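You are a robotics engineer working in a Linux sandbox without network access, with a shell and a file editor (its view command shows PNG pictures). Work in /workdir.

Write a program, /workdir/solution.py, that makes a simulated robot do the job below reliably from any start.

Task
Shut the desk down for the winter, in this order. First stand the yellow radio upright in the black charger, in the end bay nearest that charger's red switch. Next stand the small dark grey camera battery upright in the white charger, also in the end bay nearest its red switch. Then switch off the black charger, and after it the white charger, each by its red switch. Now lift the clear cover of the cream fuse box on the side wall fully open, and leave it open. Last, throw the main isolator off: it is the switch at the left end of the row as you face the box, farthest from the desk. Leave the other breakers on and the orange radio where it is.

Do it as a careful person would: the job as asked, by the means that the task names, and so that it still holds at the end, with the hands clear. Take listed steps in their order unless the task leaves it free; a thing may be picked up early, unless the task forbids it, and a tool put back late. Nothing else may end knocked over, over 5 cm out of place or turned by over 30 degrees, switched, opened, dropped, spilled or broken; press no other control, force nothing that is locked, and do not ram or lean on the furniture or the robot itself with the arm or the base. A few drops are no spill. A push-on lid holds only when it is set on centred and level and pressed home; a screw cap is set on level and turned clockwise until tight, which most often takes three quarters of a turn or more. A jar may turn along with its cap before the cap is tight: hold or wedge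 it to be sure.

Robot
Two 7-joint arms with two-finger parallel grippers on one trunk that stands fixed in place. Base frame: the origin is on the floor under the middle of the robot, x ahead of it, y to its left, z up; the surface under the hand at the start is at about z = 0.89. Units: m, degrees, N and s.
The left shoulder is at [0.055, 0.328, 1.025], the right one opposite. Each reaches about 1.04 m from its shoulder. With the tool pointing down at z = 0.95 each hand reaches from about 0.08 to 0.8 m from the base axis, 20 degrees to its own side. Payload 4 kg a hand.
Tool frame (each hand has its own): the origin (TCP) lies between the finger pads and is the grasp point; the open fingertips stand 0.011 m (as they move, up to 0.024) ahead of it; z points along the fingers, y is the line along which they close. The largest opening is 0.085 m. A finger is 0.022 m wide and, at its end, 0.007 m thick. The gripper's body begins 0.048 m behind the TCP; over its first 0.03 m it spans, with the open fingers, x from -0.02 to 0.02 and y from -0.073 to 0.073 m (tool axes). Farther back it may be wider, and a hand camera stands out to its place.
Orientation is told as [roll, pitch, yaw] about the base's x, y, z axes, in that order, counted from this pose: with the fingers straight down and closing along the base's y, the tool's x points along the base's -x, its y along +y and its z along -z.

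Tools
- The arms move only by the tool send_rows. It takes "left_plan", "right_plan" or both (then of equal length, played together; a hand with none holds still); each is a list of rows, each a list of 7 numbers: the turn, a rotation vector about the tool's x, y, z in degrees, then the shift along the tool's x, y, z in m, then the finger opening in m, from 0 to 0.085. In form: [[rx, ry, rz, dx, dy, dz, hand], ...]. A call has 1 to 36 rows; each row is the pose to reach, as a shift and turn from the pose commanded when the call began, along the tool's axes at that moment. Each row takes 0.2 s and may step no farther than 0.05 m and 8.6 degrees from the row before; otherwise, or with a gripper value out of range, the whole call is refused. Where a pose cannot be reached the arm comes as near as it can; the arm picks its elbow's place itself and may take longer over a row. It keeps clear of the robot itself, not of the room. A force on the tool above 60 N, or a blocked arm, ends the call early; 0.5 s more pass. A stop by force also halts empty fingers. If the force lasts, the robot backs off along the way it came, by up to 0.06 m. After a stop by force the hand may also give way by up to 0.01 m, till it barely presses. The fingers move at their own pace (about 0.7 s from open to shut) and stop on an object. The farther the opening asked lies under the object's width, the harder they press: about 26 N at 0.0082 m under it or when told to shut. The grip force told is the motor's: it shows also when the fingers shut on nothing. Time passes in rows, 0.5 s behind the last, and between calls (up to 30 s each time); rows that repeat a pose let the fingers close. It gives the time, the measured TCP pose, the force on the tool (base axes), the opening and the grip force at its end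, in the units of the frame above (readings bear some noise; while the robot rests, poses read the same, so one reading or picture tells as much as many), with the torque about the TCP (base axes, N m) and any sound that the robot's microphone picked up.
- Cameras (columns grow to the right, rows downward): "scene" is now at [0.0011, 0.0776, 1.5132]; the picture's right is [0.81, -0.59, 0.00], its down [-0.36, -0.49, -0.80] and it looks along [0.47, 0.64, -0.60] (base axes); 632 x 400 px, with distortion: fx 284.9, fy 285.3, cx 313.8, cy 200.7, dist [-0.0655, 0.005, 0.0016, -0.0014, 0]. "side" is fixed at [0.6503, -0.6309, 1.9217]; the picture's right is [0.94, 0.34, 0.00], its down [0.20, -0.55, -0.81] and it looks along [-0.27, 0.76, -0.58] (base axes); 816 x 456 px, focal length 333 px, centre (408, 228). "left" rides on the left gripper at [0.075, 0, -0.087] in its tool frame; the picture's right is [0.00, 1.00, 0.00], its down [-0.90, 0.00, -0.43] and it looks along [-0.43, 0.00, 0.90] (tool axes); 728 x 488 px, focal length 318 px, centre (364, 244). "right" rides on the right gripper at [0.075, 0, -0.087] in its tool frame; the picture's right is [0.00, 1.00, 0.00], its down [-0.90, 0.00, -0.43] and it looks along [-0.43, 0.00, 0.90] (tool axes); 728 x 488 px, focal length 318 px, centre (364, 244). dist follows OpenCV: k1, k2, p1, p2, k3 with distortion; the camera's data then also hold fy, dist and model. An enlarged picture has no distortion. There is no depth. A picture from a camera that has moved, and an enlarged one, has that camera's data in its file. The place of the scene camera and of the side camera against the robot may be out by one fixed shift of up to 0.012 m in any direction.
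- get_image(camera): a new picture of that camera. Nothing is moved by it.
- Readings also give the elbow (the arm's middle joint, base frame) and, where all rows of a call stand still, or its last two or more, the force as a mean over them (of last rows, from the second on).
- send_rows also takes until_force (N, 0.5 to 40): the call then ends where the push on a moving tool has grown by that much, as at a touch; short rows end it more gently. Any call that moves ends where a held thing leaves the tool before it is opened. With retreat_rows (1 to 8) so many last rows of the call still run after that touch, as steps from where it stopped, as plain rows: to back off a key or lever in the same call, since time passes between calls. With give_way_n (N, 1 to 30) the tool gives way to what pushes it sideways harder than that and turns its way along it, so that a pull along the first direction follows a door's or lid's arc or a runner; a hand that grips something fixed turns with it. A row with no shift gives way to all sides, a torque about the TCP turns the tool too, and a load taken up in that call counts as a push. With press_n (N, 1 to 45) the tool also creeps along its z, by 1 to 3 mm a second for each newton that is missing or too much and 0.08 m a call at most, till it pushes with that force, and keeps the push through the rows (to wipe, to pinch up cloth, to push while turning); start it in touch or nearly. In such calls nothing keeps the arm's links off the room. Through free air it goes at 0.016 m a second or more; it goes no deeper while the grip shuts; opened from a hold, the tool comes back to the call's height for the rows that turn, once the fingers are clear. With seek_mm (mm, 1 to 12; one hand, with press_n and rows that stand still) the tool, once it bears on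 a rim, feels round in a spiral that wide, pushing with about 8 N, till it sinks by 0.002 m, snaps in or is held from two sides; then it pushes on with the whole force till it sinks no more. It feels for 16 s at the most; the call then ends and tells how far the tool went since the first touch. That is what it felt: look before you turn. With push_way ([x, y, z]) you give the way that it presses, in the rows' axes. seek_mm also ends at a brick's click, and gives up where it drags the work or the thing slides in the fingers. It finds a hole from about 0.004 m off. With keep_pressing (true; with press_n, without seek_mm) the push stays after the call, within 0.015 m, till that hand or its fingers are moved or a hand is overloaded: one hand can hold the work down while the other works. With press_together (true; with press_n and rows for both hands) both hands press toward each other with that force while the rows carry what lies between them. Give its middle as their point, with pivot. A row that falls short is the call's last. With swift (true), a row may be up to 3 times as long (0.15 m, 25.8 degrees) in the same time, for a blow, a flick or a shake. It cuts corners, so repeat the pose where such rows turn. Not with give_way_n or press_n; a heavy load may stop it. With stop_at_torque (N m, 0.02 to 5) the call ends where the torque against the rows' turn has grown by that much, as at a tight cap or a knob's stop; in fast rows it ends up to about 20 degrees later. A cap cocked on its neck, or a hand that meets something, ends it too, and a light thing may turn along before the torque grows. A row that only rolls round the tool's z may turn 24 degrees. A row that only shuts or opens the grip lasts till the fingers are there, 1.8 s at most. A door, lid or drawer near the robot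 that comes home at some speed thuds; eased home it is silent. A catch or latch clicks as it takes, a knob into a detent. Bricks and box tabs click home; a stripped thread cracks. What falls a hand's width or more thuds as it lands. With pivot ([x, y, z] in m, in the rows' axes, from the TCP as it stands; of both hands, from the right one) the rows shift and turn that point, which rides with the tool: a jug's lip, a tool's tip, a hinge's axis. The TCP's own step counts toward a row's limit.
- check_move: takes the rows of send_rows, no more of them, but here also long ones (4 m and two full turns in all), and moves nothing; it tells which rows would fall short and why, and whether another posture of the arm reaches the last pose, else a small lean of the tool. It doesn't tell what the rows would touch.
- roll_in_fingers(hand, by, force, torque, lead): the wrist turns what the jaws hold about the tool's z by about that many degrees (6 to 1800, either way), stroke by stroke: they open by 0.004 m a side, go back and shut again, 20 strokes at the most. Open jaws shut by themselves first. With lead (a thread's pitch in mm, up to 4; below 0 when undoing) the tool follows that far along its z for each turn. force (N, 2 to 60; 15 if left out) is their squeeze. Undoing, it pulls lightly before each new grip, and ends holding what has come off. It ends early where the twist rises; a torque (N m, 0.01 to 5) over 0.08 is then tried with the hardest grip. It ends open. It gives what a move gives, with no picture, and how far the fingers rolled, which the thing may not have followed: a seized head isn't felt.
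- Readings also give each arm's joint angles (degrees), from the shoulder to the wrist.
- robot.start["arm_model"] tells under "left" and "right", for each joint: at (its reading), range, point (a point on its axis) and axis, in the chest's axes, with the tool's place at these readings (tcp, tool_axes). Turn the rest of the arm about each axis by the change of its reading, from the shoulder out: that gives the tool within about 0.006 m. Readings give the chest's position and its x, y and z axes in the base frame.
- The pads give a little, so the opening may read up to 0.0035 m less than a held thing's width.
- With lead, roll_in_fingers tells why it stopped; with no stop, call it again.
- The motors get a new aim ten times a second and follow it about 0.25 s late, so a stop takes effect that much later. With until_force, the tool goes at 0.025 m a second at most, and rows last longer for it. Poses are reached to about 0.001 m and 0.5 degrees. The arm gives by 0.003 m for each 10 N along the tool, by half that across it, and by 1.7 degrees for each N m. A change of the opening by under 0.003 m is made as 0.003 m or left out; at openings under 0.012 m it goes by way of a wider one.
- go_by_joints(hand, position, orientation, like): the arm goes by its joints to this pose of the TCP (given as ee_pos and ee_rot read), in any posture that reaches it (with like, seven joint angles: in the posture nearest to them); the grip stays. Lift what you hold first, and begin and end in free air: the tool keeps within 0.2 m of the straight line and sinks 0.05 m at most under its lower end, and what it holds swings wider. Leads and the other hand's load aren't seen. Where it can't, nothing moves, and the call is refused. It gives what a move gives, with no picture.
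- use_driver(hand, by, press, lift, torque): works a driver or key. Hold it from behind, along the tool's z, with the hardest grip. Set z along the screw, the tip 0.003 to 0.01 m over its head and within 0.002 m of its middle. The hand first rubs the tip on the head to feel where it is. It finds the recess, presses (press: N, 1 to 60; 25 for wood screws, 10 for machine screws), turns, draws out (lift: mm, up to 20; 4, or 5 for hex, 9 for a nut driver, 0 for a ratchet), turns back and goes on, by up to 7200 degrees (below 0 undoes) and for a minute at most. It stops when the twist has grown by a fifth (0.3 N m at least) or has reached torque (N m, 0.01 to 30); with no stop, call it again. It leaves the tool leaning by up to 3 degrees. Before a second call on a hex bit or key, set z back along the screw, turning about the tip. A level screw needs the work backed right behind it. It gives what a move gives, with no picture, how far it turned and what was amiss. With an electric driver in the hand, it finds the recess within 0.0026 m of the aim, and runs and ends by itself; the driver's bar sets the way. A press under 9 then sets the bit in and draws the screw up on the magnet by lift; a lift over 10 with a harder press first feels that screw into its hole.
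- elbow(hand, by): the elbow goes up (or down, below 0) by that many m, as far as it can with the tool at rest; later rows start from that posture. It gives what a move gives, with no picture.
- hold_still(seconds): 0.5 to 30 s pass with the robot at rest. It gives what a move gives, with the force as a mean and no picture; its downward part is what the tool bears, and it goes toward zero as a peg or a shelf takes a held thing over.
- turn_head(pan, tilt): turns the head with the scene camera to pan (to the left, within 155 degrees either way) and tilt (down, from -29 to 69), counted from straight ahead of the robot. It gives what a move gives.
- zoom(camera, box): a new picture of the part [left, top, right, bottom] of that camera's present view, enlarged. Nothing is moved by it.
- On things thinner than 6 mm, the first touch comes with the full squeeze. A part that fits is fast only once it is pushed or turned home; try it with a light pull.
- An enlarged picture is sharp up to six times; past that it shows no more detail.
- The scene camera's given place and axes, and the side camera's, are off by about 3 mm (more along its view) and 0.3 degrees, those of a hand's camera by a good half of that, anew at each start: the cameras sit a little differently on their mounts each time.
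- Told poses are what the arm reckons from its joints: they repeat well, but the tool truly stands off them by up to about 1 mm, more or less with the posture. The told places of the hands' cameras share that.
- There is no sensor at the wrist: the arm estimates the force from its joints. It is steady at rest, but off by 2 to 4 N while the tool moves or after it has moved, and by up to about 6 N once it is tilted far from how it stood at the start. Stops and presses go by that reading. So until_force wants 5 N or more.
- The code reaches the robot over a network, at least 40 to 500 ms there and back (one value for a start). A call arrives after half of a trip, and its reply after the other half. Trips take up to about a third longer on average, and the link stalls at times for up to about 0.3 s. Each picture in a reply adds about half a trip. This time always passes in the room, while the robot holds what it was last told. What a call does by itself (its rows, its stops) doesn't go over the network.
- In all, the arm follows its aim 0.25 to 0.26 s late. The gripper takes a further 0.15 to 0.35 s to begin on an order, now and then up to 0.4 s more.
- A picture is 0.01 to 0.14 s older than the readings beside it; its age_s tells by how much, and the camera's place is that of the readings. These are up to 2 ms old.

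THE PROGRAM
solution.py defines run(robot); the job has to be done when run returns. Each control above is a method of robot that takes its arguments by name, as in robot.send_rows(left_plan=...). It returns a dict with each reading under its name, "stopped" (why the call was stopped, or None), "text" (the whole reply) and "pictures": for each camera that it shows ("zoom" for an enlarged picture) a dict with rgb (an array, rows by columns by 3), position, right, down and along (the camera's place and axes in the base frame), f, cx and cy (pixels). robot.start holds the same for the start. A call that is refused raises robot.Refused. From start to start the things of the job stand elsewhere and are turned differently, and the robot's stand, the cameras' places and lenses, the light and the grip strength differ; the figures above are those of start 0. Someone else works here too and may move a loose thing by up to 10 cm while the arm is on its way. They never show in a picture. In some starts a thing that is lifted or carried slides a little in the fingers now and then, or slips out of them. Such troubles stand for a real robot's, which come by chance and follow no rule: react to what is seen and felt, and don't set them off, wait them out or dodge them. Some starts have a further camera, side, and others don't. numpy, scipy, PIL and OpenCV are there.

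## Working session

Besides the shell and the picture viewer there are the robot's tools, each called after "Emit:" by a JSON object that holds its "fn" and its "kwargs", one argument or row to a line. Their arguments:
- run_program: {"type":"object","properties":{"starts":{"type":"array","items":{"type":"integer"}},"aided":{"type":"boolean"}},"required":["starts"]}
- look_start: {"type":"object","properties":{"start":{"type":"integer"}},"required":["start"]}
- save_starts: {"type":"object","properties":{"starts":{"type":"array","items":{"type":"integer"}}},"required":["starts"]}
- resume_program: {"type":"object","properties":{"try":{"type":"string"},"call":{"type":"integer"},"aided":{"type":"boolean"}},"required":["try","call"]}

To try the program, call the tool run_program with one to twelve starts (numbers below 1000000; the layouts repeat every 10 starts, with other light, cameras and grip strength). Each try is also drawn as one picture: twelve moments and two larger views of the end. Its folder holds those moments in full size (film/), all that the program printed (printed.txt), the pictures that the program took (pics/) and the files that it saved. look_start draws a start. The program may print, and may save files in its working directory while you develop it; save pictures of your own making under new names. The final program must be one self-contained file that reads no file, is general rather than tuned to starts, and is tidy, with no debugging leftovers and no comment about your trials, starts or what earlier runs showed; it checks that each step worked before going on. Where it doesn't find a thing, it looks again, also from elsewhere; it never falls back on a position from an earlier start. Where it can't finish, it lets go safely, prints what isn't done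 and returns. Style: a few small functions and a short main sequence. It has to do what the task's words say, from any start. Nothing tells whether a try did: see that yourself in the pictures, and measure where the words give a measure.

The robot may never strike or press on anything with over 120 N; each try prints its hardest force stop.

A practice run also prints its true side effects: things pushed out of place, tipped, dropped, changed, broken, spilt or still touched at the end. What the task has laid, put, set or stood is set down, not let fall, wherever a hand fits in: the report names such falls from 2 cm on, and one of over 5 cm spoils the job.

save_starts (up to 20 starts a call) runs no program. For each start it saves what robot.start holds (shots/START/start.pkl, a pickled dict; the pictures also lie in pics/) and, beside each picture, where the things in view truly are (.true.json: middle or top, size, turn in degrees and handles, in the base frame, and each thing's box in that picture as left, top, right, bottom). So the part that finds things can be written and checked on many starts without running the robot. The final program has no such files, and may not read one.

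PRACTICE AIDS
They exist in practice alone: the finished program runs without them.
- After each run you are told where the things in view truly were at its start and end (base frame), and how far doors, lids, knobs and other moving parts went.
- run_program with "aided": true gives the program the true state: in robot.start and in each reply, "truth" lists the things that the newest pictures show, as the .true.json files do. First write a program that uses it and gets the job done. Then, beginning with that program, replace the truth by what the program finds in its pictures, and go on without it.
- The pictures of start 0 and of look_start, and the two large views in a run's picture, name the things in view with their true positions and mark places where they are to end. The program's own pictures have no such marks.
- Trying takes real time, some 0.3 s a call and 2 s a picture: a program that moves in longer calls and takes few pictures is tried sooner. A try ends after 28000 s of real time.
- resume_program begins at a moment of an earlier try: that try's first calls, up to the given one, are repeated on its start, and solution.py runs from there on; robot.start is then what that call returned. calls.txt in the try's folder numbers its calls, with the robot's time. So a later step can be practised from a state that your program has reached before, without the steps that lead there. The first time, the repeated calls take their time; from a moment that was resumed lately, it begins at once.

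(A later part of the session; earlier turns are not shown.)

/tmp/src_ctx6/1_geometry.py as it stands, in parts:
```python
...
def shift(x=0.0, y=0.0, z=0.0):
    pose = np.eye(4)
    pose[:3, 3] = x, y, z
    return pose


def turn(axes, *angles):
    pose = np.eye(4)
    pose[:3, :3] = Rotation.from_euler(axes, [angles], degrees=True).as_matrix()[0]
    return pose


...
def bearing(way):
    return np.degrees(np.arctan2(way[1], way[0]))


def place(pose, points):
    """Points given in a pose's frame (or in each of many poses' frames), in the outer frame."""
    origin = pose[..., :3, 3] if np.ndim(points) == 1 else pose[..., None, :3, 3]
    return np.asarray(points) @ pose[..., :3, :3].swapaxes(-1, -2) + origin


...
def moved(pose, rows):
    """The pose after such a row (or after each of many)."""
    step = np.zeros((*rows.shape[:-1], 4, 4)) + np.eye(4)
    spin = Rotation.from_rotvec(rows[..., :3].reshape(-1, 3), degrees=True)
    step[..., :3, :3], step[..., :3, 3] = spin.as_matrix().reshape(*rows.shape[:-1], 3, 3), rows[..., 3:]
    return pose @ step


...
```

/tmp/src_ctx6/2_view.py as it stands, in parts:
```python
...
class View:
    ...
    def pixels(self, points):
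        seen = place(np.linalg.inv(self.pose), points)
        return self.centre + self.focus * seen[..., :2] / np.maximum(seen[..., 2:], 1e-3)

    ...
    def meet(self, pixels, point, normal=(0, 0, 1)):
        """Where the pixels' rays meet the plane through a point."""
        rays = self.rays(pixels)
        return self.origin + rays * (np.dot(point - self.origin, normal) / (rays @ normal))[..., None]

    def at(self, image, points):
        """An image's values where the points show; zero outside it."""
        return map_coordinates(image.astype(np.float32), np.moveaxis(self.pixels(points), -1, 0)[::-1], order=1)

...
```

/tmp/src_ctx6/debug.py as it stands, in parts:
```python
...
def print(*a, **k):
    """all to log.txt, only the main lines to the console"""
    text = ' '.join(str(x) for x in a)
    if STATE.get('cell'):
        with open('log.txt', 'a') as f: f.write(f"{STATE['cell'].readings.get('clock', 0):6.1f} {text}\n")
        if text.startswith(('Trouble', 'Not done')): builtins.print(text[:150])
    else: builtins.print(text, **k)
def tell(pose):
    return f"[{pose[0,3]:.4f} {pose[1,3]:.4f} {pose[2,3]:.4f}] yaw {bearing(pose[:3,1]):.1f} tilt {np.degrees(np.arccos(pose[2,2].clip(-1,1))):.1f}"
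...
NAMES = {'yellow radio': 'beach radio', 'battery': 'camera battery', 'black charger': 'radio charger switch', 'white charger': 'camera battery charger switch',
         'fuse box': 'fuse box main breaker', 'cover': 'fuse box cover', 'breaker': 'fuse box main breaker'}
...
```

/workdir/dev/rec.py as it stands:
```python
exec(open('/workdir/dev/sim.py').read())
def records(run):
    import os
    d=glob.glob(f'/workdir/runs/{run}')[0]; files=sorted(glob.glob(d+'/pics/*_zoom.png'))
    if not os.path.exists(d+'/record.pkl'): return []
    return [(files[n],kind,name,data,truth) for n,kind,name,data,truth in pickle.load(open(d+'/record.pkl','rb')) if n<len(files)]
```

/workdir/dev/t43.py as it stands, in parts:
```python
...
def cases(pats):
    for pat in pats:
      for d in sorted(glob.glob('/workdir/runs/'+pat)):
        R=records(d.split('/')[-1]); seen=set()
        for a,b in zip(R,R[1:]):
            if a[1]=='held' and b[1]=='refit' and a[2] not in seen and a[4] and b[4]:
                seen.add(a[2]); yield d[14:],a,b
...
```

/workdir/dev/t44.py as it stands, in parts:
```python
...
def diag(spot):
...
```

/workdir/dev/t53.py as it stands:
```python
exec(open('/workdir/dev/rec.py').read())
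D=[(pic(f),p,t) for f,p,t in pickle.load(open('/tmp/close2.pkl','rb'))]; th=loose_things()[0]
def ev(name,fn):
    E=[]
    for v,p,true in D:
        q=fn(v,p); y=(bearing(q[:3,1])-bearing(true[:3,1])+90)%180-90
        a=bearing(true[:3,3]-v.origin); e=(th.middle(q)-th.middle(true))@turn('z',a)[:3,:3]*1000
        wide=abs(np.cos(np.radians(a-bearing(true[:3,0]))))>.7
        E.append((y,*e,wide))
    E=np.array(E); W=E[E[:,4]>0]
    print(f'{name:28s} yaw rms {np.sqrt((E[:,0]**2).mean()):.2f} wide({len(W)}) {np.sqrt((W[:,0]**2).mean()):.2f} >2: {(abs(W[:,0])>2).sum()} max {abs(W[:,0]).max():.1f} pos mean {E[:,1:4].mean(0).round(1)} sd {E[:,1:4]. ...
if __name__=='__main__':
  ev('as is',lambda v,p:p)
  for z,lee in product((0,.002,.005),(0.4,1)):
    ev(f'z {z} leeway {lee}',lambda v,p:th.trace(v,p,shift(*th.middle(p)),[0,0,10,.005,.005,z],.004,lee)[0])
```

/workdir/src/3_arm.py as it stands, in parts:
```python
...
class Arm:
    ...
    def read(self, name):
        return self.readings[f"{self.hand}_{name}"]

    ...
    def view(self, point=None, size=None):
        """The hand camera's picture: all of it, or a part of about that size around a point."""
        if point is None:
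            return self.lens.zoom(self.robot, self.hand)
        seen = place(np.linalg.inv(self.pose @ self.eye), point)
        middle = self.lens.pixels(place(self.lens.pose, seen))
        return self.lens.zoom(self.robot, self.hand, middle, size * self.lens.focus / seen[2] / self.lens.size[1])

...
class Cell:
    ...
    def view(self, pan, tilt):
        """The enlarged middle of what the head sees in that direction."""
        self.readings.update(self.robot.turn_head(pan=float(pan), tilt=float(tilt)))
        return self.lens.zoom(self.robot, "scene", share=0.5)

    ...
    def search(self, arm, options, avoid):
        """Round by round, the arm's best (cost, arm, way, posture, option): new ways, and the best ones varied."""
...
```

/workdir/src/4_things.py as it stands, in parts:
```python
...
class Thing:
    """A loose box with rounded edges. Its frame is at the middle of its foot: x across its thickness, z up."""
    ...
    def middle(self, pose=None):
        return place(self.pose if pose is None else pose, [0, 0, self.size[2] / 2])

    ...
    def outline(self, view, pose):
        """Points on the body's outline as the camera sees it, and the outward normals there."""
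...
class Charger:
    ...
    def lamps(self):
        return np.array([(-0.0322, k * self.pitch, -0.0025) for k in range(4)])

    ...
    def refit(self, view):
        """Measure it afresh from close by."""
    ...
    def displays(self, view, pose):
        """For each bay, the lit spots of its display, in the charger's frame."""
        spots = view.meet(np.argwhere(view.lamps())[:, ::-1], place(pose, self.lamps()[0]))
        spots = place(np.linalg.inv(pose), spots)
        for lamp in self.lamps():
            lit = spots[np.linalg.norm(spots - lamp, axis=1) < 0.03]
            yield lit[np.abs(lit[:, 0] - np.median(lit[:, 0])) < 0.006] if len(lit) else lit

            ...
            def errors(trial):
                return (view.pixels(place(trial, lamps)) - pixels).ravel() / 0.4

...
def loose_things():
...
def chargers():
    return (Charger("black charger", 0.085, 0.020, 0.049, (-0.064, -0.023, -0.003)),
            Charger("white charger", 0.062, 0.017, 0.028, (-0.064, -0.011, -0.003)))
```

View /workdir/v/a.png

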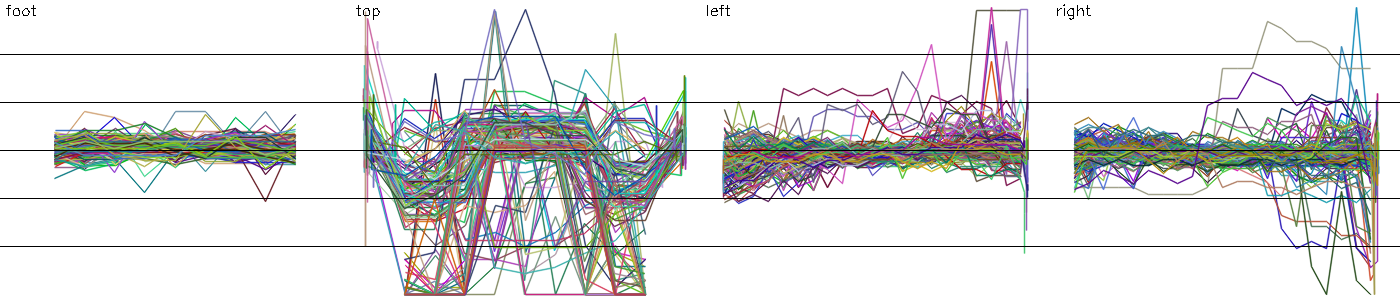

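```bash
cd /workdir/dev && cat t43.py; cat > t55.py <<'EOF'
exec(open('/workdir/dev/t53.py').read().split("if __name__")[0])
O=dict(loss='soft_l1',top='all',peak=False,scale=4)
def settle(pose, frame, spreads, errors):
    rest = np.linalg.inv(frame) @ pose
    free = np.diag(spreads)[np.nonzero(spreads)]
    fit = least_squares(lambda x: np.r_[errors(moved(frame, x @ free) @ rest), x], np.zeros(len(free)), loss="soft_l1", max_nfev=25)
    return moved(frame, fit.x @ free) @ rest
def trace(self, view, pose, frame, spreads, reach, leeway=0.0):
        tone, pixel = self.tone(view), dist(view.origin, self.middle(pose)) / view.focus
        for span in (max(reach, 3 * pixel), max(reach / 2, 3 * pixel), 3 * pixel):
            points, normals = self.outline(view, pose)
            offsets = np.arange(-span, span, pixel / 3)
            inner, outer = (view.at(tone, points[:, None] + (offsets + side)[:, None] * normals[:, None])
                            for side in (-1.5 * pixel, 1.5 * pixel))
            falls = (inner - outer) * (outer > 0)
            sharp = falls.max(1) > 0.12
            edges, own = points + normals * offsets[falls.argmax(1), None], place(np.linalg.inv(pose), points)
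            w=sharp*1.0
            if O['peak']: w*=falls.max(1)>falls[:,[0,-1]].max(1)
            top=(own[:,2]>self.size[2]-self.rounding)&((normals@pose[:3,2])>.3)
            if O['top']=='none': w*=~top
            elif O['top']=='cap': w*=~(top&(view.at(self.cap_colour(view),edges+2*pixel*normals)>.2))
            elif O['top']=='mid': w*=~(top&(abs(own[:,1])>.008))
            elif O['top']!='all': w*=np.where(top,O['top'],1)
            def misses(trial):
                off = ((place(trial, own) - edges) * normals).sum(1)
                return off - leeway * np.median(off)
            f=(lambda e:e) if O['loss']=='soft_l1' else np.arcsinh
            pose = settle(pose, frame, spreads, lambda trial: f(w * misses(trial) / (span / O['scale'])))
        return pose, np.mean(sharp & (np.abs(misses(pose)) < 0.8 * pixel + 0.016 * self.size[2]))
Thing.trace=trace
H={'yellow radio':[],'battery':[]}
for d in sorted(glob.glob('/workdir/runs/0[12]*')):
    if d.split('/')[-1][:3]<'016': continue
    last=None
    for f,kind,name,data,truth in records(d.split('/')[-1]):
        if kind=='held' and last!='held2':
            c=[u for u in truth if u['name']==NAMES[name] and dist(u['centre'][:2],data[0][:2,3])<.03 and u.get('tilt',0)<5]
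            if c and data[0][2,2]>.9999: H[name].append((pic(f),*data,c[0]))
def evh(name,spreads=[0,.3,0,.003,.002,.003],lee=0):
  for t in loose_things()[::2]:
    E=[]
    for v,p,tool,c in H[t.name]:
        q,_=t.trace(v,p,tool,spreads,.007,lee); foot=np.array([*c['centre'][:2],c['foot_top_z'][0]])
        e=(place(q,[0,0,.092 if 'radio' in t.name else .021])-c['centre'])@turn('z',bearing(tool[:3,2]))[:3,:3]*1000
        E.append((*e,(bearing(q[:3,1])-c['yaw']+90)%180-90))
    E=np.array(E); print(f'     held {t.name[0]} {len(E)} mean {E.mean(0).round(1)} sd {E.std(0).round(2)} max {abs(E).max(0).round(1)}',flush=True)
if __name__=='__main__':
  V=[dict(),dict(peak=True),dict(loss='log'),dict(top='none'),dict(top='cap'),dict(top='mid'),dict(top=.25),dict(top=.1)]
  for o in V[int(sys.argv[1])::2]:
    O=dict(loss='soft_l1',top='all',peak=False,scale=4); O.update(o)
    for z in (0,.002): ev(f'{o} z{z}',lambda v,p:th.trace(v,p,shift(*th.middle(p)),[0,0,10,.005,.005,z],.004,.4)[0])
    evh('')
EOF
export OMP_NUM_THREADS=1; python3 t55.py 0 > /tmp/a.txt & python3 t55.py 1 > /tmp/b.txt; wait; cat /tmp/a.txt /tmp/b.txt
```

```text
exec(open('/workdir/dev/rec.py').read())
np.set_printoptions(precision=1)
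def cases(pats):
    for pat in pats:
      for d in sorted(glob.glob('/workdir/runs/'+pat)):
        R=records(d.split('/')[-1]); seen=set()
        for a,b in zip(R,R[1:]):
            if a[1]=='held' and b[1]=='refit' and a[2] not in seen and a[4] and b[4]:
                seen.add(a[2]); yield d[14:],a,b
def one(tag,a,b):
    th={t.name:t for t in loose_things()}[a[2]]; ch={c.name:c for c in chargers()}[b[2]]; ch.pose=b[3][0]
    pose,tool=a[3]
    with contextlib.redirect_stdout(io.StringIO()):
        pose,share=th.trace(pic(a[0]),pose,tool,[0,.3,0,.003,.002,.003],.007); v=pic(b[0]); ch.refit(v)
    px=dist(v.origin,ch.pose[:3,3])/v.focus
    used=[k for k,lit in enumerate(ch.displays(v,ch.pose)) if len(lit)>3 and -0.7*px<lit[:,1].std()-.0065<.002 and lit[:,0].std()<.0025]
    t=min([t for t in a[4] if t['name']==NAMES[th.name]],key=lambda t:dist(t['centre'],pose[:3,3]))
    bay=[t for t in b[4] if t['name']==NAMES[ch.name].replace('switch','slot four')][0]
    Rm=ch.pose[:3,:3]; et=(place(pose,[0,0,.092 if 'radio' in th.name else .021])-t['centre'])@Rm*1000; ec=(ch.pose[:3,3]-bay['top'])@Rm*1000
    tilt=np.degrees(np.arccos(-tool[2,2]))
    return th.name[0],used,tilt,et,ec,(bearing(ch.pose[:3,1])-bay['yaw']+90)%180-90,t['tilt']
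if __name__=='__main__':
  A={}
  for tag,a,b in cases(sys.argv[1:]):
    try: n,used,tilt,et,ec,yaw,tt=one(tag,a,b)
    except Exception as e: print(tag,'err',e); continue
    A.setdefault((n,0 in used),[]).append(ec-et)
    print(tag,n,used,f'{tilt:.0f}',et,ec,'diff',(ec-et),f'yaw {yaw:.1f}',tt)
  for k,v in A.items(): print(k,len(v),np.mean(v,0),np.std(v,0))
{} z0                        yaw rms 1.40 wide(146) 1.20 >2: 14 max 4.0 pos mean [ 0.1 -0.2  0. ] sd [2.2 1.6 0. ]
{} z0.002                    yaw rms 1.28 wide(146) 1.06 >2: 9 max 3.8 pos mean [ 0.8 -0.2 -0.6] sd [2.9 1.6 1.5]
     held y 61 mean [ 1.8 -0.1 -0.9 -0. ] sd [3.05 1.43 1.53 1.49] max [6.7 3.7 4.9 5.9]
     held b 30 mean [ 1.5  0.  -1.   0.3] sd [2.18 1.72 1.83 0.56] max [5.  3.8 5.5 2.3]
{'loss': 'log'} z0           yaw rms 1.59 wide(146) 1.38 >2: 11 max 6.9 pos mean [ 0.2 -0.2  0. ] sd [2.2 1.6 0. ]
{'loss': 'log'} z0.002       yaw rms 1.14 wide(146) 0.89 >2: 6 max 4.1 pos mean [ 0.8 -0.2 -0.5] sd [2.9 1.6 1.4]
     held y 61 mean [ 1.8 -0.1 -0.9 -0. ] sd [3.16 1.43 1.54 1.49] max [8.5 3.6 5.  5.9]
     held b 30 mean [ 1.6 -0.  -1.1  0.3] sd [2.26 1.7  1.95 0.56] max [5.8 3.7 5.5 2.3]
{'top': 'cap'} z0            yaw rms 1.43 wide(146) 1.28 >2: 16 max 4.7 pos mean [ 0.2 -0.2  0. ] sd [2.2 1.6 0. ]
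{'top': 'cap'} z0.002        yaw rms 1.40 wide(146) 1.21 >2: 8 max 7.3 pos mean [ 0.7 -0.2 -0.4] sd [2.9 1.6 1.4]
     held y 61 mean [ 1.9 -0.1 -1.  -0. ] sd [3.16 1.44 1.58 1.49] max [6.9 3.7 5.1 5.9]
     held b 30 mean [ 1.6  0.  -1.1  0.3] sd [2.25 1.71 1.81 0.56] max [5.  3.7 5.5 2.3]
{'top': 0.25} z0             yaw rms 1.32 wide(146) 1.02 >2: 9 max 3.7 pos mean [ 0.2 -0.2  0. ] sd [2.2 1.6 0. ]
{'top': 0.25} z0.002         yaw rms 1.17 wide(146) 0.74 >2: 1 max 2.0 pos mean [ 1.  -0.2 -0.8] sd [2.9 1.6 1.4]
     held y 61 mean [ 2.  -0.1 -1.1 -0. ] sd [3.24 1.44 1.61 1.49] max [7.9 3.7 4.7 5.9]
     held b 30 mean [ 1.   0.1 -0.4  0.3] sd [3.13 1.78 2.74 0.56] max [10.2  3.7  8.6  2.3]bash:  7858 Killed                     python3 t55.py 1 > /tmp/b.txt
```

```bash
cd /workdir/dev && free -m | head -2; cat > t56.py <<'EOF'
exec(open('/workdir/dev/t55.py').read().split("H={'yellow")[0])
exec(open('/workdir/dev/t43.py').read().split("def one")[0].split('\n',1)[1])
H=[]
for tag,a,b in cases(['01[6-9]*','02*']):
  try:
    t={t.name:t for t in loose_things()}[a[2]]; ch={c.name:c for c in chargers()}[b[2]]; ch.pose=b[3][0]
    with contextlib.redirect_stdout(io.StringIO()): ch.refit(pic(b[0]))
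    c=min([u for u in a[4] if u['name']==NAMES[t.name]],key=lambda u:dist(u['centre'],a[3][0][:3,3]))
    bay=[u for u in b[4] if u['name']==NAMES[ch.name].replace('switch','slot four')][0]
    H.append((t,pic(a[0]),*a[3],c,ch.pose,(ch.pose[:3,3]-bay['top'])@ch.pose[:3,:3]*1000))
  except Exception as e: pass
def evh(spreads=[0,.3,0,.003,.002,.003],lee=0):
    E={'y':[],'b':[]}
    for t,v,p,tool,c,cp,ec in H:
        q=t.trace(v,p,tool,spreads,.007,lee)[0] if spreads else p
        e=(place(q,[0,0,.092 if 'radio' in t.name else .021])-c['centre'])@cp[:3,:3]*1000
        E[t.name[0]].append((*(e-ec),(bearing(q[:3,1])-c['yaw']+90)%180-90))
    for k,e in E.items(): e=np.array(e); print(f'     held {k} {len(e)} mean {e.mean(0).round(1)} sd {e.std(0).round(2)} max {abs(e).max(0).round(1)}',flush=True)
if __name__=='__main__':
  evh(None)
  V=[dict(),dict(top=.25),dict(top='none'),dict(top='mid'),dict(top=.1),dict(top=.25,peak=True),dict(top=.25,loss='log')]
  for o in V:
    O=dict(loss='soft_l1',top='all',peak=False,scale=4); O.update(o)
    for lee in (0,.4): ev(f'{o} lee{lee}',lambda v,p:th.trace(v,p,shift(*th.middle(p)),[0,0,10,.005,.005,.002],.004,lee)[0])
    evh()
EOF
OMP_NUM_THREADS=1 python3 t56.py
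```

```text
               total        used        free      shared  buff/cache   available
Mem:            3984         346        3630          13         227        3637
     held y 31 mean [-0.4 -0.4  1.5 -0.1] sd [2.6 1.8 2.9 0.9] max [9.  4.2 8.7 3.2]
     held b 27 mean [-1.5 -0.1  1.3  0.3] sd [3.6 1.6 2.5 0.5] max [13.2  3.9  5.5  2.3]
{} lee0                      yaw rms 1.40 wide(146) 1.25 >2: 11 max 6.2 pos mean [ 1.  -0.2 -0.7] sd [2.9 1.6 1.4]
{} lee0.4                    yaw rms 1.28 wide(146) 1.06 >2: 9 max 3.8 pos mean [ 0.8 -0.2 -0.6] sd [2.9 1.6 1.5]
     held y 31 mean [ 0.1 -0.3  0.2 -0.1] sd [2.2 1.1 1.7 0.9] max [9.4 3.6 7.3 3.2]
     held b 27 mean [ 1.1 -0.4 -0.6  0.3] sd [1.4 0.7 0.9 0.5] max [5.  2.2 2.4 2.3]
{'top': 0.25} lee0           yaw rms 1.16 wide(146) 0.74 >2: 2 max 2.1 pos mean [ 1.2 -0.2 -0.9] sd [2.9 1.6 1.4]
{'top': 0.25} lee0.4         yaw rms 1.17 wide(146) 0.74 >2: 1 max 2.0 pos mean [ 1.  -0.2 -0.8] sd [2.9 1.6 1.4]
     held y 31 mean [ 0.2 -0.3  0.2 -0.1] sd [2.1 1.1 1.7 0.9] max [8.8 3.5 6.8 3.2]
     held b 27 mean [ 0.8 -0.3 -0.3  0.3] sd [1.4 0.6 1.5 0.5] max [3.6 1.3 4.4 2.3]
{'top': 'none'} lee0         yaw rms 1.61 wide(146) 0.75 >2: 1 max 2.1 pos mean [ 1.4 -0.2 -1.1] sd [3.1 1.6 1.6]
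{'top': 'none'} lee0.4       yaw rms 1.65 wide(146) 0.74 >2: 1 max 2.2 pos mean [ 1.4 -0.2 -1. ] sd [3.1 1.6 1.6]
     held y 31 mean [ 0.3 -0.3  0.  -0.1] sd [2.1 1.1 1.7 0.9] max [8.7 3.5 6.3 3.2]
     held b 27 mean [ 0.7 -0.3 -0.3  0.3] sd [1.4 0.6 2.  0.5] max [3.5 1.3 6.7 2.3]
{'top': 'mid'} lee0          yaw rms 1.28 wide(146) 0.88 >2: 6 max 4.3 pos mean [ 1.1 -0.2 -0.7] sd [3.  1.6 1.6]
{'top': 'mid'} lee0.4        yaw rms 1.17 wide(146) 0.75 >2: 2 max 2.2 pos mean [ 0.7 -0.2 -0.4] sd [2.9 1.6 1.6]
     held y 31 mean [ 0.1 -0.3  0.1 -0.1] sd [2.2 1.1 1.7 0.9] max [9.2 3.6 7.1 3.2]
     held b 27 mean [ 0.1 -0.2  0.3  0.3] sd [2.5 0.6 2.4 0.5] max [5.9 1.2 6.8 2.3]
{'top': 0.1} lee0            yaw rms 1.51 wide(146) 0.76 >2: 1 max 2.2 pos mean [ 1.4 -0.2 -1. ] sd [2.9 1.6 1.4]
{'top': 0.1} lee0.4          yaw rms 1.47 wide(146) 0.76 >2: 2 max 2.6 pos mean [ 1.2 -0.2 -0.9] sd [2.9 1.6 1.4]
     held y 31 mean [ 0.3 -0.3  0.1 -0.1] sd [2.1 1.1 1.7 0.9] max [8.8 3.5 6.4 3.2]
     held b 27 mean [ 0.7 -0.3 -0.3  0.3] sd [1.4 0.6 2.  0.5] max [3.6 1.3 6.5 2.3]
{'top': 0.25, 'peak': True} lee0 yaw rms 1.04 wide(146) 0.69 >2: 0 max 2.0 pos mean [ 1.3 -0.2 -0.9] sd [2.9 1.6 1.4]
{'top': 0.25, 'peak': True} lee0.4 yaw rms 1.05 wide(146) 0.71 >2: 0 max 2.0 pos mean [ 1.1 -0.2 -0.8] sd [2.9 1.6 1.4]
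     held y 31 mean [ 0.1 -0.3  0.1 -0.1] sd [2.  1.1 1.6 0.9] max [8.5 3.5 6.1 3.2]
     held b 27 mean [ 0.6 -0.3 -0.2  0.3] sd [1.6 0.6 1.6 0.5] max [3.6 1.4 4.5 2.3]
{'top': 0.25, 'loss': 'log'} lee0 yaw rms 0.97 wide(146) 0.61 >2: 0 max 1.9 pos mean [ 1.3 -0.2 -0.9] sd [2.9 1.6 1.4]
{'top': 0.25, 'loss': 'log'} lee0.4 yaw rms 0.99 wide(146) 0.61 >2: 1 max 2.2 pos mean [ 1.1 -0.2 -0.8] sd [2.9 1.6 1.4]
     held y 31 mean [ 0.1 -0.3  0.2 -0.1] sd [2.1 1.1 1.7 0.9] max [9.3 3.6 7.  3.2]
     held b 27 mean [ 0.8 -0.4 -0.2  0.3] sd [1.3 0.6 1.8 0.5] max [3.3 1.3 7.4 2.3]
```

```bash
cd /workdir/dev && cat > t57.py <<'EOF'
exec(open('/workdir/dev/t55.py').read().split("H={'yellow")[0])
def fit(z,lee,back):
    def fn(v,p):
        m=th.middle(p); q=th.trace(v,p,shift(*m),[0,0,10,.005,.005,z],.004,lee)[0]; n=th.middle(q)
        return shift(*v.meet(v.pixels(n),m)-n)@q if back==1 else shift(z=m[2]-n[2])@q if back==2 else q
    return fn
for o in (dict(top=.25,loss='log',peak=True),dict(top=.4,loss='log',peak=True),dict(top='all',loss='log',peak=True),dict(top=.25,peak=True,scale=8,loss='log')):
    O=dict(loss='soft_l1',top='all',peak=False,scale=4); O.update(o); print(o)
    for z,lee,back in ((0,.4,0),(.002,.4,1),(.002,.4,0),(.001,.4,0)): ev(f'   z{z} lee{lee} back{back}',fit(z,lee,back))
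EOF
OMP_NUM_THREADS=1 python3 t57.py
```

```text
{'top': 0.25, 'loss': 'log', 'peak': True}
   z0 lee0.4 back0           yaw rms 1.17 wide(146) 0.94 >2: 4 max 5.9 pos mean [ 0.2 -0.2  0. ] sd [2.2 1.6 0. ]
   z0.002 lee0.4 back1       yaw rms 0.96 wide(146) 0.59 >2: 0 max 1.9 pos mean [-0.4 -0.2  0. ] sd [2.5 1.6 0. ]
   z0.002 lee0.4 back0       yaw rms 0.96 wide(146) 0.59 >2: 0 max 1.9 pos mean [ 1.1 -0.2 -0.8] sd [2.9 1.6 1.4]
   z0.001 lee0.4 back0       yaw rms 0.97 wide(146) 0.61 >2: 0 max 2.0 pos mean [ 1.  -0.2 -0.7] sd [2.8 1.6 1.3]
{'top': 0.4, 'loss': 'log', 'peak': True}
   z0 lee0.4 back0           yaw rms 1.22 wide(146) 1.01 >2: 6 max 6.1 pos mean [ 0.2 -0.2  0. ] sd [2.2 1.6 0. ]
   z0.002 lee0.4 back1       yaw rms 0.95 wide(146) 0.57 >2: 0 max 1.9 pos mean [-0.3 -0.2  0. ] sd [2.5 1.6 0. ]
   z0.002 lee0.4 back0       yaw rms 0.95 wide(146) 0.57 >2: 0 max 1.9 pos mean [ 1.  -0.2 -0.7] sd [2.9 1.6 1.4]
   z0.001 lee0.4 back0       yaw rms 0.98 wide(146) 0.59 >2: 0 max 1.9 pos mean [ 0.9 -0.2 -0.6] sd [2.9 1.6 1.3]
{'top': 'all', 'loss': 'log', 'peak': True}
   z0 lee0.4 back0           yaw rms 1.35 wide(146) 1.08 >2: 6 max 6.1 pos mean [ 0.2 -0.2  0. ] sd [2.2 1.6 0. ]
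   z0.002 lee0.4 back1       yaw rms 1.22 wide(146) 0.98 >2: 8 max 4.6 pos mean [-0.1 -0.2  0. ] sd [2.5 1.6 0. ]
   z0.002 lee0.4 back0       yaw rms 1.22 wide(146) 0.98 >2: 8 max 4.6 pos mean [ 0.8 -0.2 -0.5] sd [2.9 1.6 1.4]
   z0.001 lee0.4 back0       yaw rms 1.23 wide(146) 0.87 >2: 5 max 3.8 pos mean [ 0.8 -0.2 -0.5] sd [2.9 1.6 1.3]
{'top': 0.25, 'peak': True, 'scale': 8, 'loss': 'log'}
   z0 lee0.4 back0           yaw rms 1.26 wide(146) 1.08 >2: 4 max 8.6 pos mean [ 0.2 -0.2  0. ] sd [2.3 1.6 0. ]
   z0.002 lee0.4 back1       yaw rms 0.97 wide(146) 0.57 >2: 1 max 2.2 pos mean [-0.4 -0.2  0. ] sd [2.5 1.6 0. ]
   z0.002 lee0.4 back0       yaw rms 0.97 wide(146) 0.57 >2: 1 max 2.2 pos mean [ 1.1 -0.2 -0.8] sd [3.  1.6 1.4]
   z0.001 lee0.4 back0       yaw rms 0.97 wide(146) 0.59 >2: 1 max 2.1 pos mean [ 1.1 -0.2 -0.8] sd [2.9 1.6 1.4]
```

```bash
cd /workdir/dev && cat > t58.py <<'EOF'
exec(open('/workdir/dev/t57.py').read().split("for o in")[0])
for o in (dict(top=.4,loss='log'),dict(top=.25,loss='log'),dict(top=.4,loss='log',peak=True)):
    O=dict(loss='soft_l1',top='all',peak=False,scale=4); O.update(o); print(o)
    for z,lee,back in ((0,.7,0),(0,.9,0),(0,1,0),(.002,.4,2)): ev(f'   z{z} lee{lee} back{back}',fit(z,lee,back))
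EOF
OMP_NUM_THREADS=1 python3 t58.py
```

```text
{'top': 0.4, 'loss': 'log'}
   z0 lee0.7 back0           yaw rms 1.27 wide(146) 0.93 >2: 7 max 4.3 pos mean [-0.1 -0.2  0. ] sd [2.2 1.6 0. ]
   z0 lee0.9 back0           yaw rms 1.30 wide(146) 0.94 >2: 3 max 8.0 pos mean [-0.1 -0.2  0. ] sd [2.3 1.6 0. ]
   z0 lee1 back0             yaw rms 1.16 wide(146) 0.72 >2: 3 max 3.6 pos mean [-0.1 -0.2  0. ] sd [2.3 1.6 0. ]
   z0.002 lee0.4 back2       yaw rms 0.95 wide(146) 0.58 >2: 0 max 1.8 pos mean [ 1.  -0.2  0. ] sd [2.9 1.6 0. ]
{'top': 0.25, 'loss': 'log'}
   z0 lee0.7 back0           yaw rms 1.18 wide(146) 0.86 >2: 6 max 3.7 pos mean [-0.  -0.2  0. ] sd [2.2 1.6 0. ]
   z0 lee0.9 back0           yaw rms 1.14 wide(146) 0.71 >2: 3 max 2.5 pos mean [-0.1 -0.2  0. ] sd [2.3 1.6 0. ]
   z0 lee1 back0             yaw rms 1.12 wide(146) 0.67 >2: 2 max 2.4 pos mean [-0.1 -0.2  0. ] sd [2.3 1.6 0. ]
   z0.002 lee0.4 back2       yaw rms 0.99 wide(146) 0.61 >2: 1 max 2.2 pos mean [ 1.1 -0.2  0. ] sd [2.9 1.6 0. ]
{'top': 0.4, 'loss': 'log', 'peak': True}
   z0 lee0.7 back0           yaw rms 1.20 wide(146) 0.93 >2: 4 max 3.8 pos mean [-0.  -0.2  0. ] sd [2.2 1.6 0. ]
   z0 lee0.9 back0           yaw rms 1.32 wide(146) 0.96 >2: 3 max 8.4 pos mean [-0.1 -0.2  0. ] sd [2.3 1.6 0. ]
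   z0 lee1 back0             yaw rms 1.13 wide(146) 0.70 >2: 3 max 2.7 pos mean [-0.1 -0.2  0. ] sd [2.3 1.6 0. ]
   z0.002 lee0.4 back2       yaw rms 0.95 wide(146) 0.57 >2: 0 max 1.9 pos mean [ 1.  -0.2  0. ] sd [2.9 1.6 0. ]
```

```bash
cd /workdir/dev && cat > t59.py <<'EOF'
exec(open('/workdir/dev/t56.py').read().split("def evh")[0].replace("t55.py').read()","t55.py').read()"))
del D
def evh(spreads,lee=0):
    E={'y':[],'b':[]}
    for t,v,p,tool,c,cp,ec in H:
        if c['tilt']>3: continue
        fr=shift(*tool[:3,3])@turn('z',bearing(tool[:3,1])-90)
        q=t.trace(v,p,fr,spreads,.007,lee)[0] if spreads else p
        e=(place(q,[0,0,.092 if 'radio' in t.name else .021])-c['centre'])@cp[:3,:3]*1000
        E[t.name[0]].append((*(e-ec),(bearing(q[:3,1])-c['yaw']+90)%180-90,np.degrees(np.arccos(q[2,2].clip(-1,1)))))
    print(spreads,lee)
    for k,e in E.items(): e=np.array(e); print(f'     held {k} {len(e)} mean {e.mean(0).round(2)} sd {e.std(0).round(2)} max {abs(e).max(0).round(1)}',flush=True)
np.set_printoptions(precision=2)
O=dict(loss='log',top=.4,peak=False,scale=4)
evh(None)
for sp in ([0,.3,0],[0,.3,1],[0,.3,3],[0,0,1],[0,.1,1]):
    evh(sp+[.003,.002,.003])
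evh([0,.3,1,.003,.002,.003],.4)
evh([0,.3,1,.001,.002,.003])
EOF
OMP_NUM_THREADS=1 python3 t59.py
```

```text
None 0
     held y 30 mean [-0.2  -0.39  1.35 -0.12  0.21] sd [2.33 1.78 2.91 0.96 0.11] max [9.  4.2 8.7 3.2 0.4]
     held b 26 mean [-1.05 -0.07  1.2   0.3   0.24] sd [2.83 1.64 2.51 0.54 0.13] max [10.3  3.9  5.5  2.3  0.6]
[0, 0.3, 0, 0.003, 0.002, 0.003] 0
     held y 30 mean [-0.04 -0.33  0.13 -0.12  0.25] sd [2.09 1.14 1.6  0.96 0.13] max [9.3 3.6 7.1 3.2 0.5]
     held b 26 mean [ 0.95 -0.32 -0.61  0.3   0.33] sd [1.19 0.62 0.89 0.54 0.22] max [3.3 1.3 2.3 2.3 1. ]
[0, 0.3, 1, 0.003, 0.002, 0.003] 0
     held y 30 mean [-0.02 -0.3   0.12  0.35  0.26] sd [2.07 1.15 1.6  1.05 0.14] max [9.3 3.7 7.1 2.1 0.6]
     held b 26 mean [ 0.92 -0.32 -0.61  0.34  0.35] sd [1.19 0.63 0.89 0.83 0.3 ] max [3.3 1.3 2.3 2.8 1.5]
[0, 0.3, 3, 0.003, 0.002, 0.003] 0
     held y 30 mean [-0.06 -0.24  0.06  1.01  0.26] sd [2.16 1.14 1.65 1.19 0.15] max [9.3 3.7 7.1 3.  0.7]
     held b 26 mean [ 0.71 -0.3  -0.63  0.83  0.34] sd [1.25 0.62 0.91 3.2  0.28] max [3.3 1.3 2.7 9.2 1.4]
[0, 0, 1, 0.003, 0.002, 0.003] 0
     held y 30 mean [-0.08 -0.31  0.13  0.34  0.21] sd [2.09 1.15 1.6  1.01 0.11] max [9.5 3.6 7.1 1.9 0.4]
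     held b 26 mean [ 0.87 -0.32 -0.6   0.33  0.24] sd [1.19 0.63 0.89 0.83 0.13] max [3.3 1.3 2.3 2.8 0.6]
[0, 0.1, 1, 0.003, 0.002, 0.003] 0
     held y 30 mean [-0.07 -0.31  0.12  0.35  0.21] sd [2.09 1.15 1.6  1.02 0.11] max [9.5 3.6 7.1 1.9 0.4]
     held b 26 mean [ 0.87 -0.32 -0.6   0.33  0.23] sd [1.19 0.63 0.89 0.83 0.14] max [3.3 1.3 2.3 2.8 0.6]
[0, 0.3, 1, 0.003, 0.002, 0.003] 0.4
     held y 30 mean [-0.12 -0.3   0.14  0.37  0.24] sd [2.2  1.14 1.69 0.99 0.12] max [9.8 3.6 7.4 2.2 0.5]
     held b 26 mean [ 0.96 -0.32 -0.64  0.36  0.33] sd [1.2  0.63 0.9  0.83 0.26] max [3.4 1.3 2.4 2.8 1.2]
[0, 0.3, 1, 0.001, 0.002, 0.003] 0
     held y 30 mean [-0.04 -0.3   0.14  0.41  0.24] sd [2.06 1.16 1.62 1.05 0.14] max [9.3 3.7 7.2 2.1 0.6]
     held b 26 mean [ 0.9  -0.32 -0.61  0.4   0.3 ] sd [1.2  0.63 0.9  0.83 0.22] max [3.3 1.3 2.3 2.7 1.1]
```

```bash
cd /workdir/dev && OMP_NUM_THREADS=1 python3 t43.py '01[6-9]*' '02*' | awk '{print}' | sed 's/  */ /g' | python3 -c "
import sys,re
for l in sys.stdin:
    m=re.search(r'diff \[\s*(\S+)\s+(\S+)',l)
    if not m or abs(float(m.group(1)))>2.2 or abs(float(m.group(2)))>2: print(l.strip())
"
```

```text
018_start65 b [1, 2, 3] 25 [ 3.3 0.1 -5.5] [ 0.6 -0.8 -4.1] diff [-2.6 -0.9 1.4] yaw -0.5 1
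018_start90 y [0, 1] 45 [-0.7 1.4 0.7] [-3.9 0. 2.9] diff [-3.2 -1.4 2.2] yaw -0.1 1
020_start92 b [1, 2, 3] 45 [ 1.8 -2.5 -1. ] [-0.8 -2.6 0.3] diff [-2.7 -0.1 1.3] yaw -0.4 0
020_start93 b [1, 2, 3] 25 [-1.2 0.5 1.1] [-4. -0.2 3.3] diff [-2.8 -0.7 2.2] yaw 0.1 0
021_start100 y [0, 1] 45 [-3.4 1.9 -1.3] [-6.1 1.2 0.9] diff [-2.7 -0.8 2.2] yaw 0.1 1
021_start108 y [0, 1] 45 [ 0.1 1.8 -2.5] [-2.5 1.5 -1.7] diff [-2.6 -0.3 0.7] yaw 0.1 1
022_start102 b [1, 2, 3] 45 [13.7 -0.7 -5.4] [ 8.7 1.5 -4.8] diff [-5. 2.2 0.5] yaw 0.9 7
022_start106 y [0, 1, 2] 45 [ 2.7 -1.9 0.2] [12. 1.7 -7.1] diff [ 9.4 3.6 -7.3] yaw -0.4 0
022_start106 b [1, 2, 3] 58 [ 3.5 -2.3 1.1] [ 6.8 -1.3 -0.6] diff [ 3.3 1. -1.7] yaw -0.2 0
('y', True) 16 [-0.2 0.5 -0.2] [2.8 1.2 2.1]
('b', False) 23 [-1.2 0.3 0.7] [1.5 0.7 0.9]
('y', False) 15 [ 0. 0.2 -0.3] [1.2 1. 1.2]
('b', True) 4 [-0.4 1. 0.2] [0.3 0.4 0.9]
```

```bash
cd /workdir && grep -n "black charger\|seated\|in bay" runs/022_start106/log.txt | sed -n 1,40p | cut -c1-150 | tail -16; cd dev; cat > t60.py <<'EOF'
exec(open('/workdir/dev/t43.py').read().split("def one")[0])
tag,a,b=next(cases(['022_start106'])); ch=chargers()[0]; ch.pose=b[3][0]; v=pic(b[0]); print(tell(ch.pose))
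im=(v.rgb[:,:,::-1]*255).astype(np.uint8).copy(); im[v.lamps()]=(255,0,255); cv2.imwrite('/workdir/v/a.png',im)
np.set_printoptions(precision=2)
for lit in ch.displays(v,ch.pose):
    if len(lit): print(len(lit),lit.mean(0)*1000,lit.std(0)*1000)
EOF
python3 t60.py
```

```text
72: 205.1    black charger: 3 lamps, err 1.0 [0.9536 -0.3013 0.9151] yaw -135.2 tilt 0.0
73: 205.1    black charger: 3 lamps, err 1.0 [1.0139 -0.2414 0.9151] yaw -135.2 tilt 0.0
74: 205.1    black charger: 3 lamps, err 61.6 [0.8379 -0.4238 0.9108] yaw -135.0 tilt 0.0
75: 205.1    black charger: 3 lamps, err 1.0 [0.8785 -0.4668 0.9151] yaw 44.8 tilt 0.0
76: 205.1       = black charger err [ 3.4 -1.8  0.1] yaw -0.2 now 50.0
77: 211.5    seated -0.4 F [0.0, -1.9, 5.1] off [ 0.1 -0.   0.3  0.7  0.6 -0.4] side 0
78: 211.5       = in bay [-0.   1.4] yaw -1.0 tilt 0 foot 0.915
80: 223.6    black charger: 2 lamps, err 0.0 [0.8770 -0.4673 0.9151] yaw 44.8 tilt 0.0
82: 223.6 Done: stand the yellow radio in the black charger.
126: 355.8    seated 17.5 F [0.1, -1.8, 0.0] off [-0.2 -0.4 -0.3  0.4 -0.1 17.7] side 0
127: 355.8       = in bay [-3.5 -0.8] yaw -1.0 tilt 1 foot 0.933
133: 363.3    seated 17.7 F [0.4, -1.5, 1.1] off [ 0.2 -0.1 -0.1 -3.4  0.2 17.8] side 0
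134: 363.3       = in bay [-5.   0.7] yaw -1.0 tilt 1 foot 0.933
140: 371.2    seated 0.5 F [0.7, -1.7, -0.2] off [-0.  -0.1 -0.2  4.   0.6  0.5] side 0
141: 371.2       = in bay [1.4 0. ] yaw -1.0 tilt 1 foot 0.915
146: 384.0 Done: switch off the black charger.
[0.8657 -0.4677 0.9079] yaw 44.7 tilt 0.0
106 [-14.78  12.41  -2.5 ] [1.2  6.53 0.  ]
96 [-14.8  99.6  -2.5] [1.18 5.94 0.  ]
83 [-15.34 186.47  -2.5 ] [1.45 4.01 0.  ]
```

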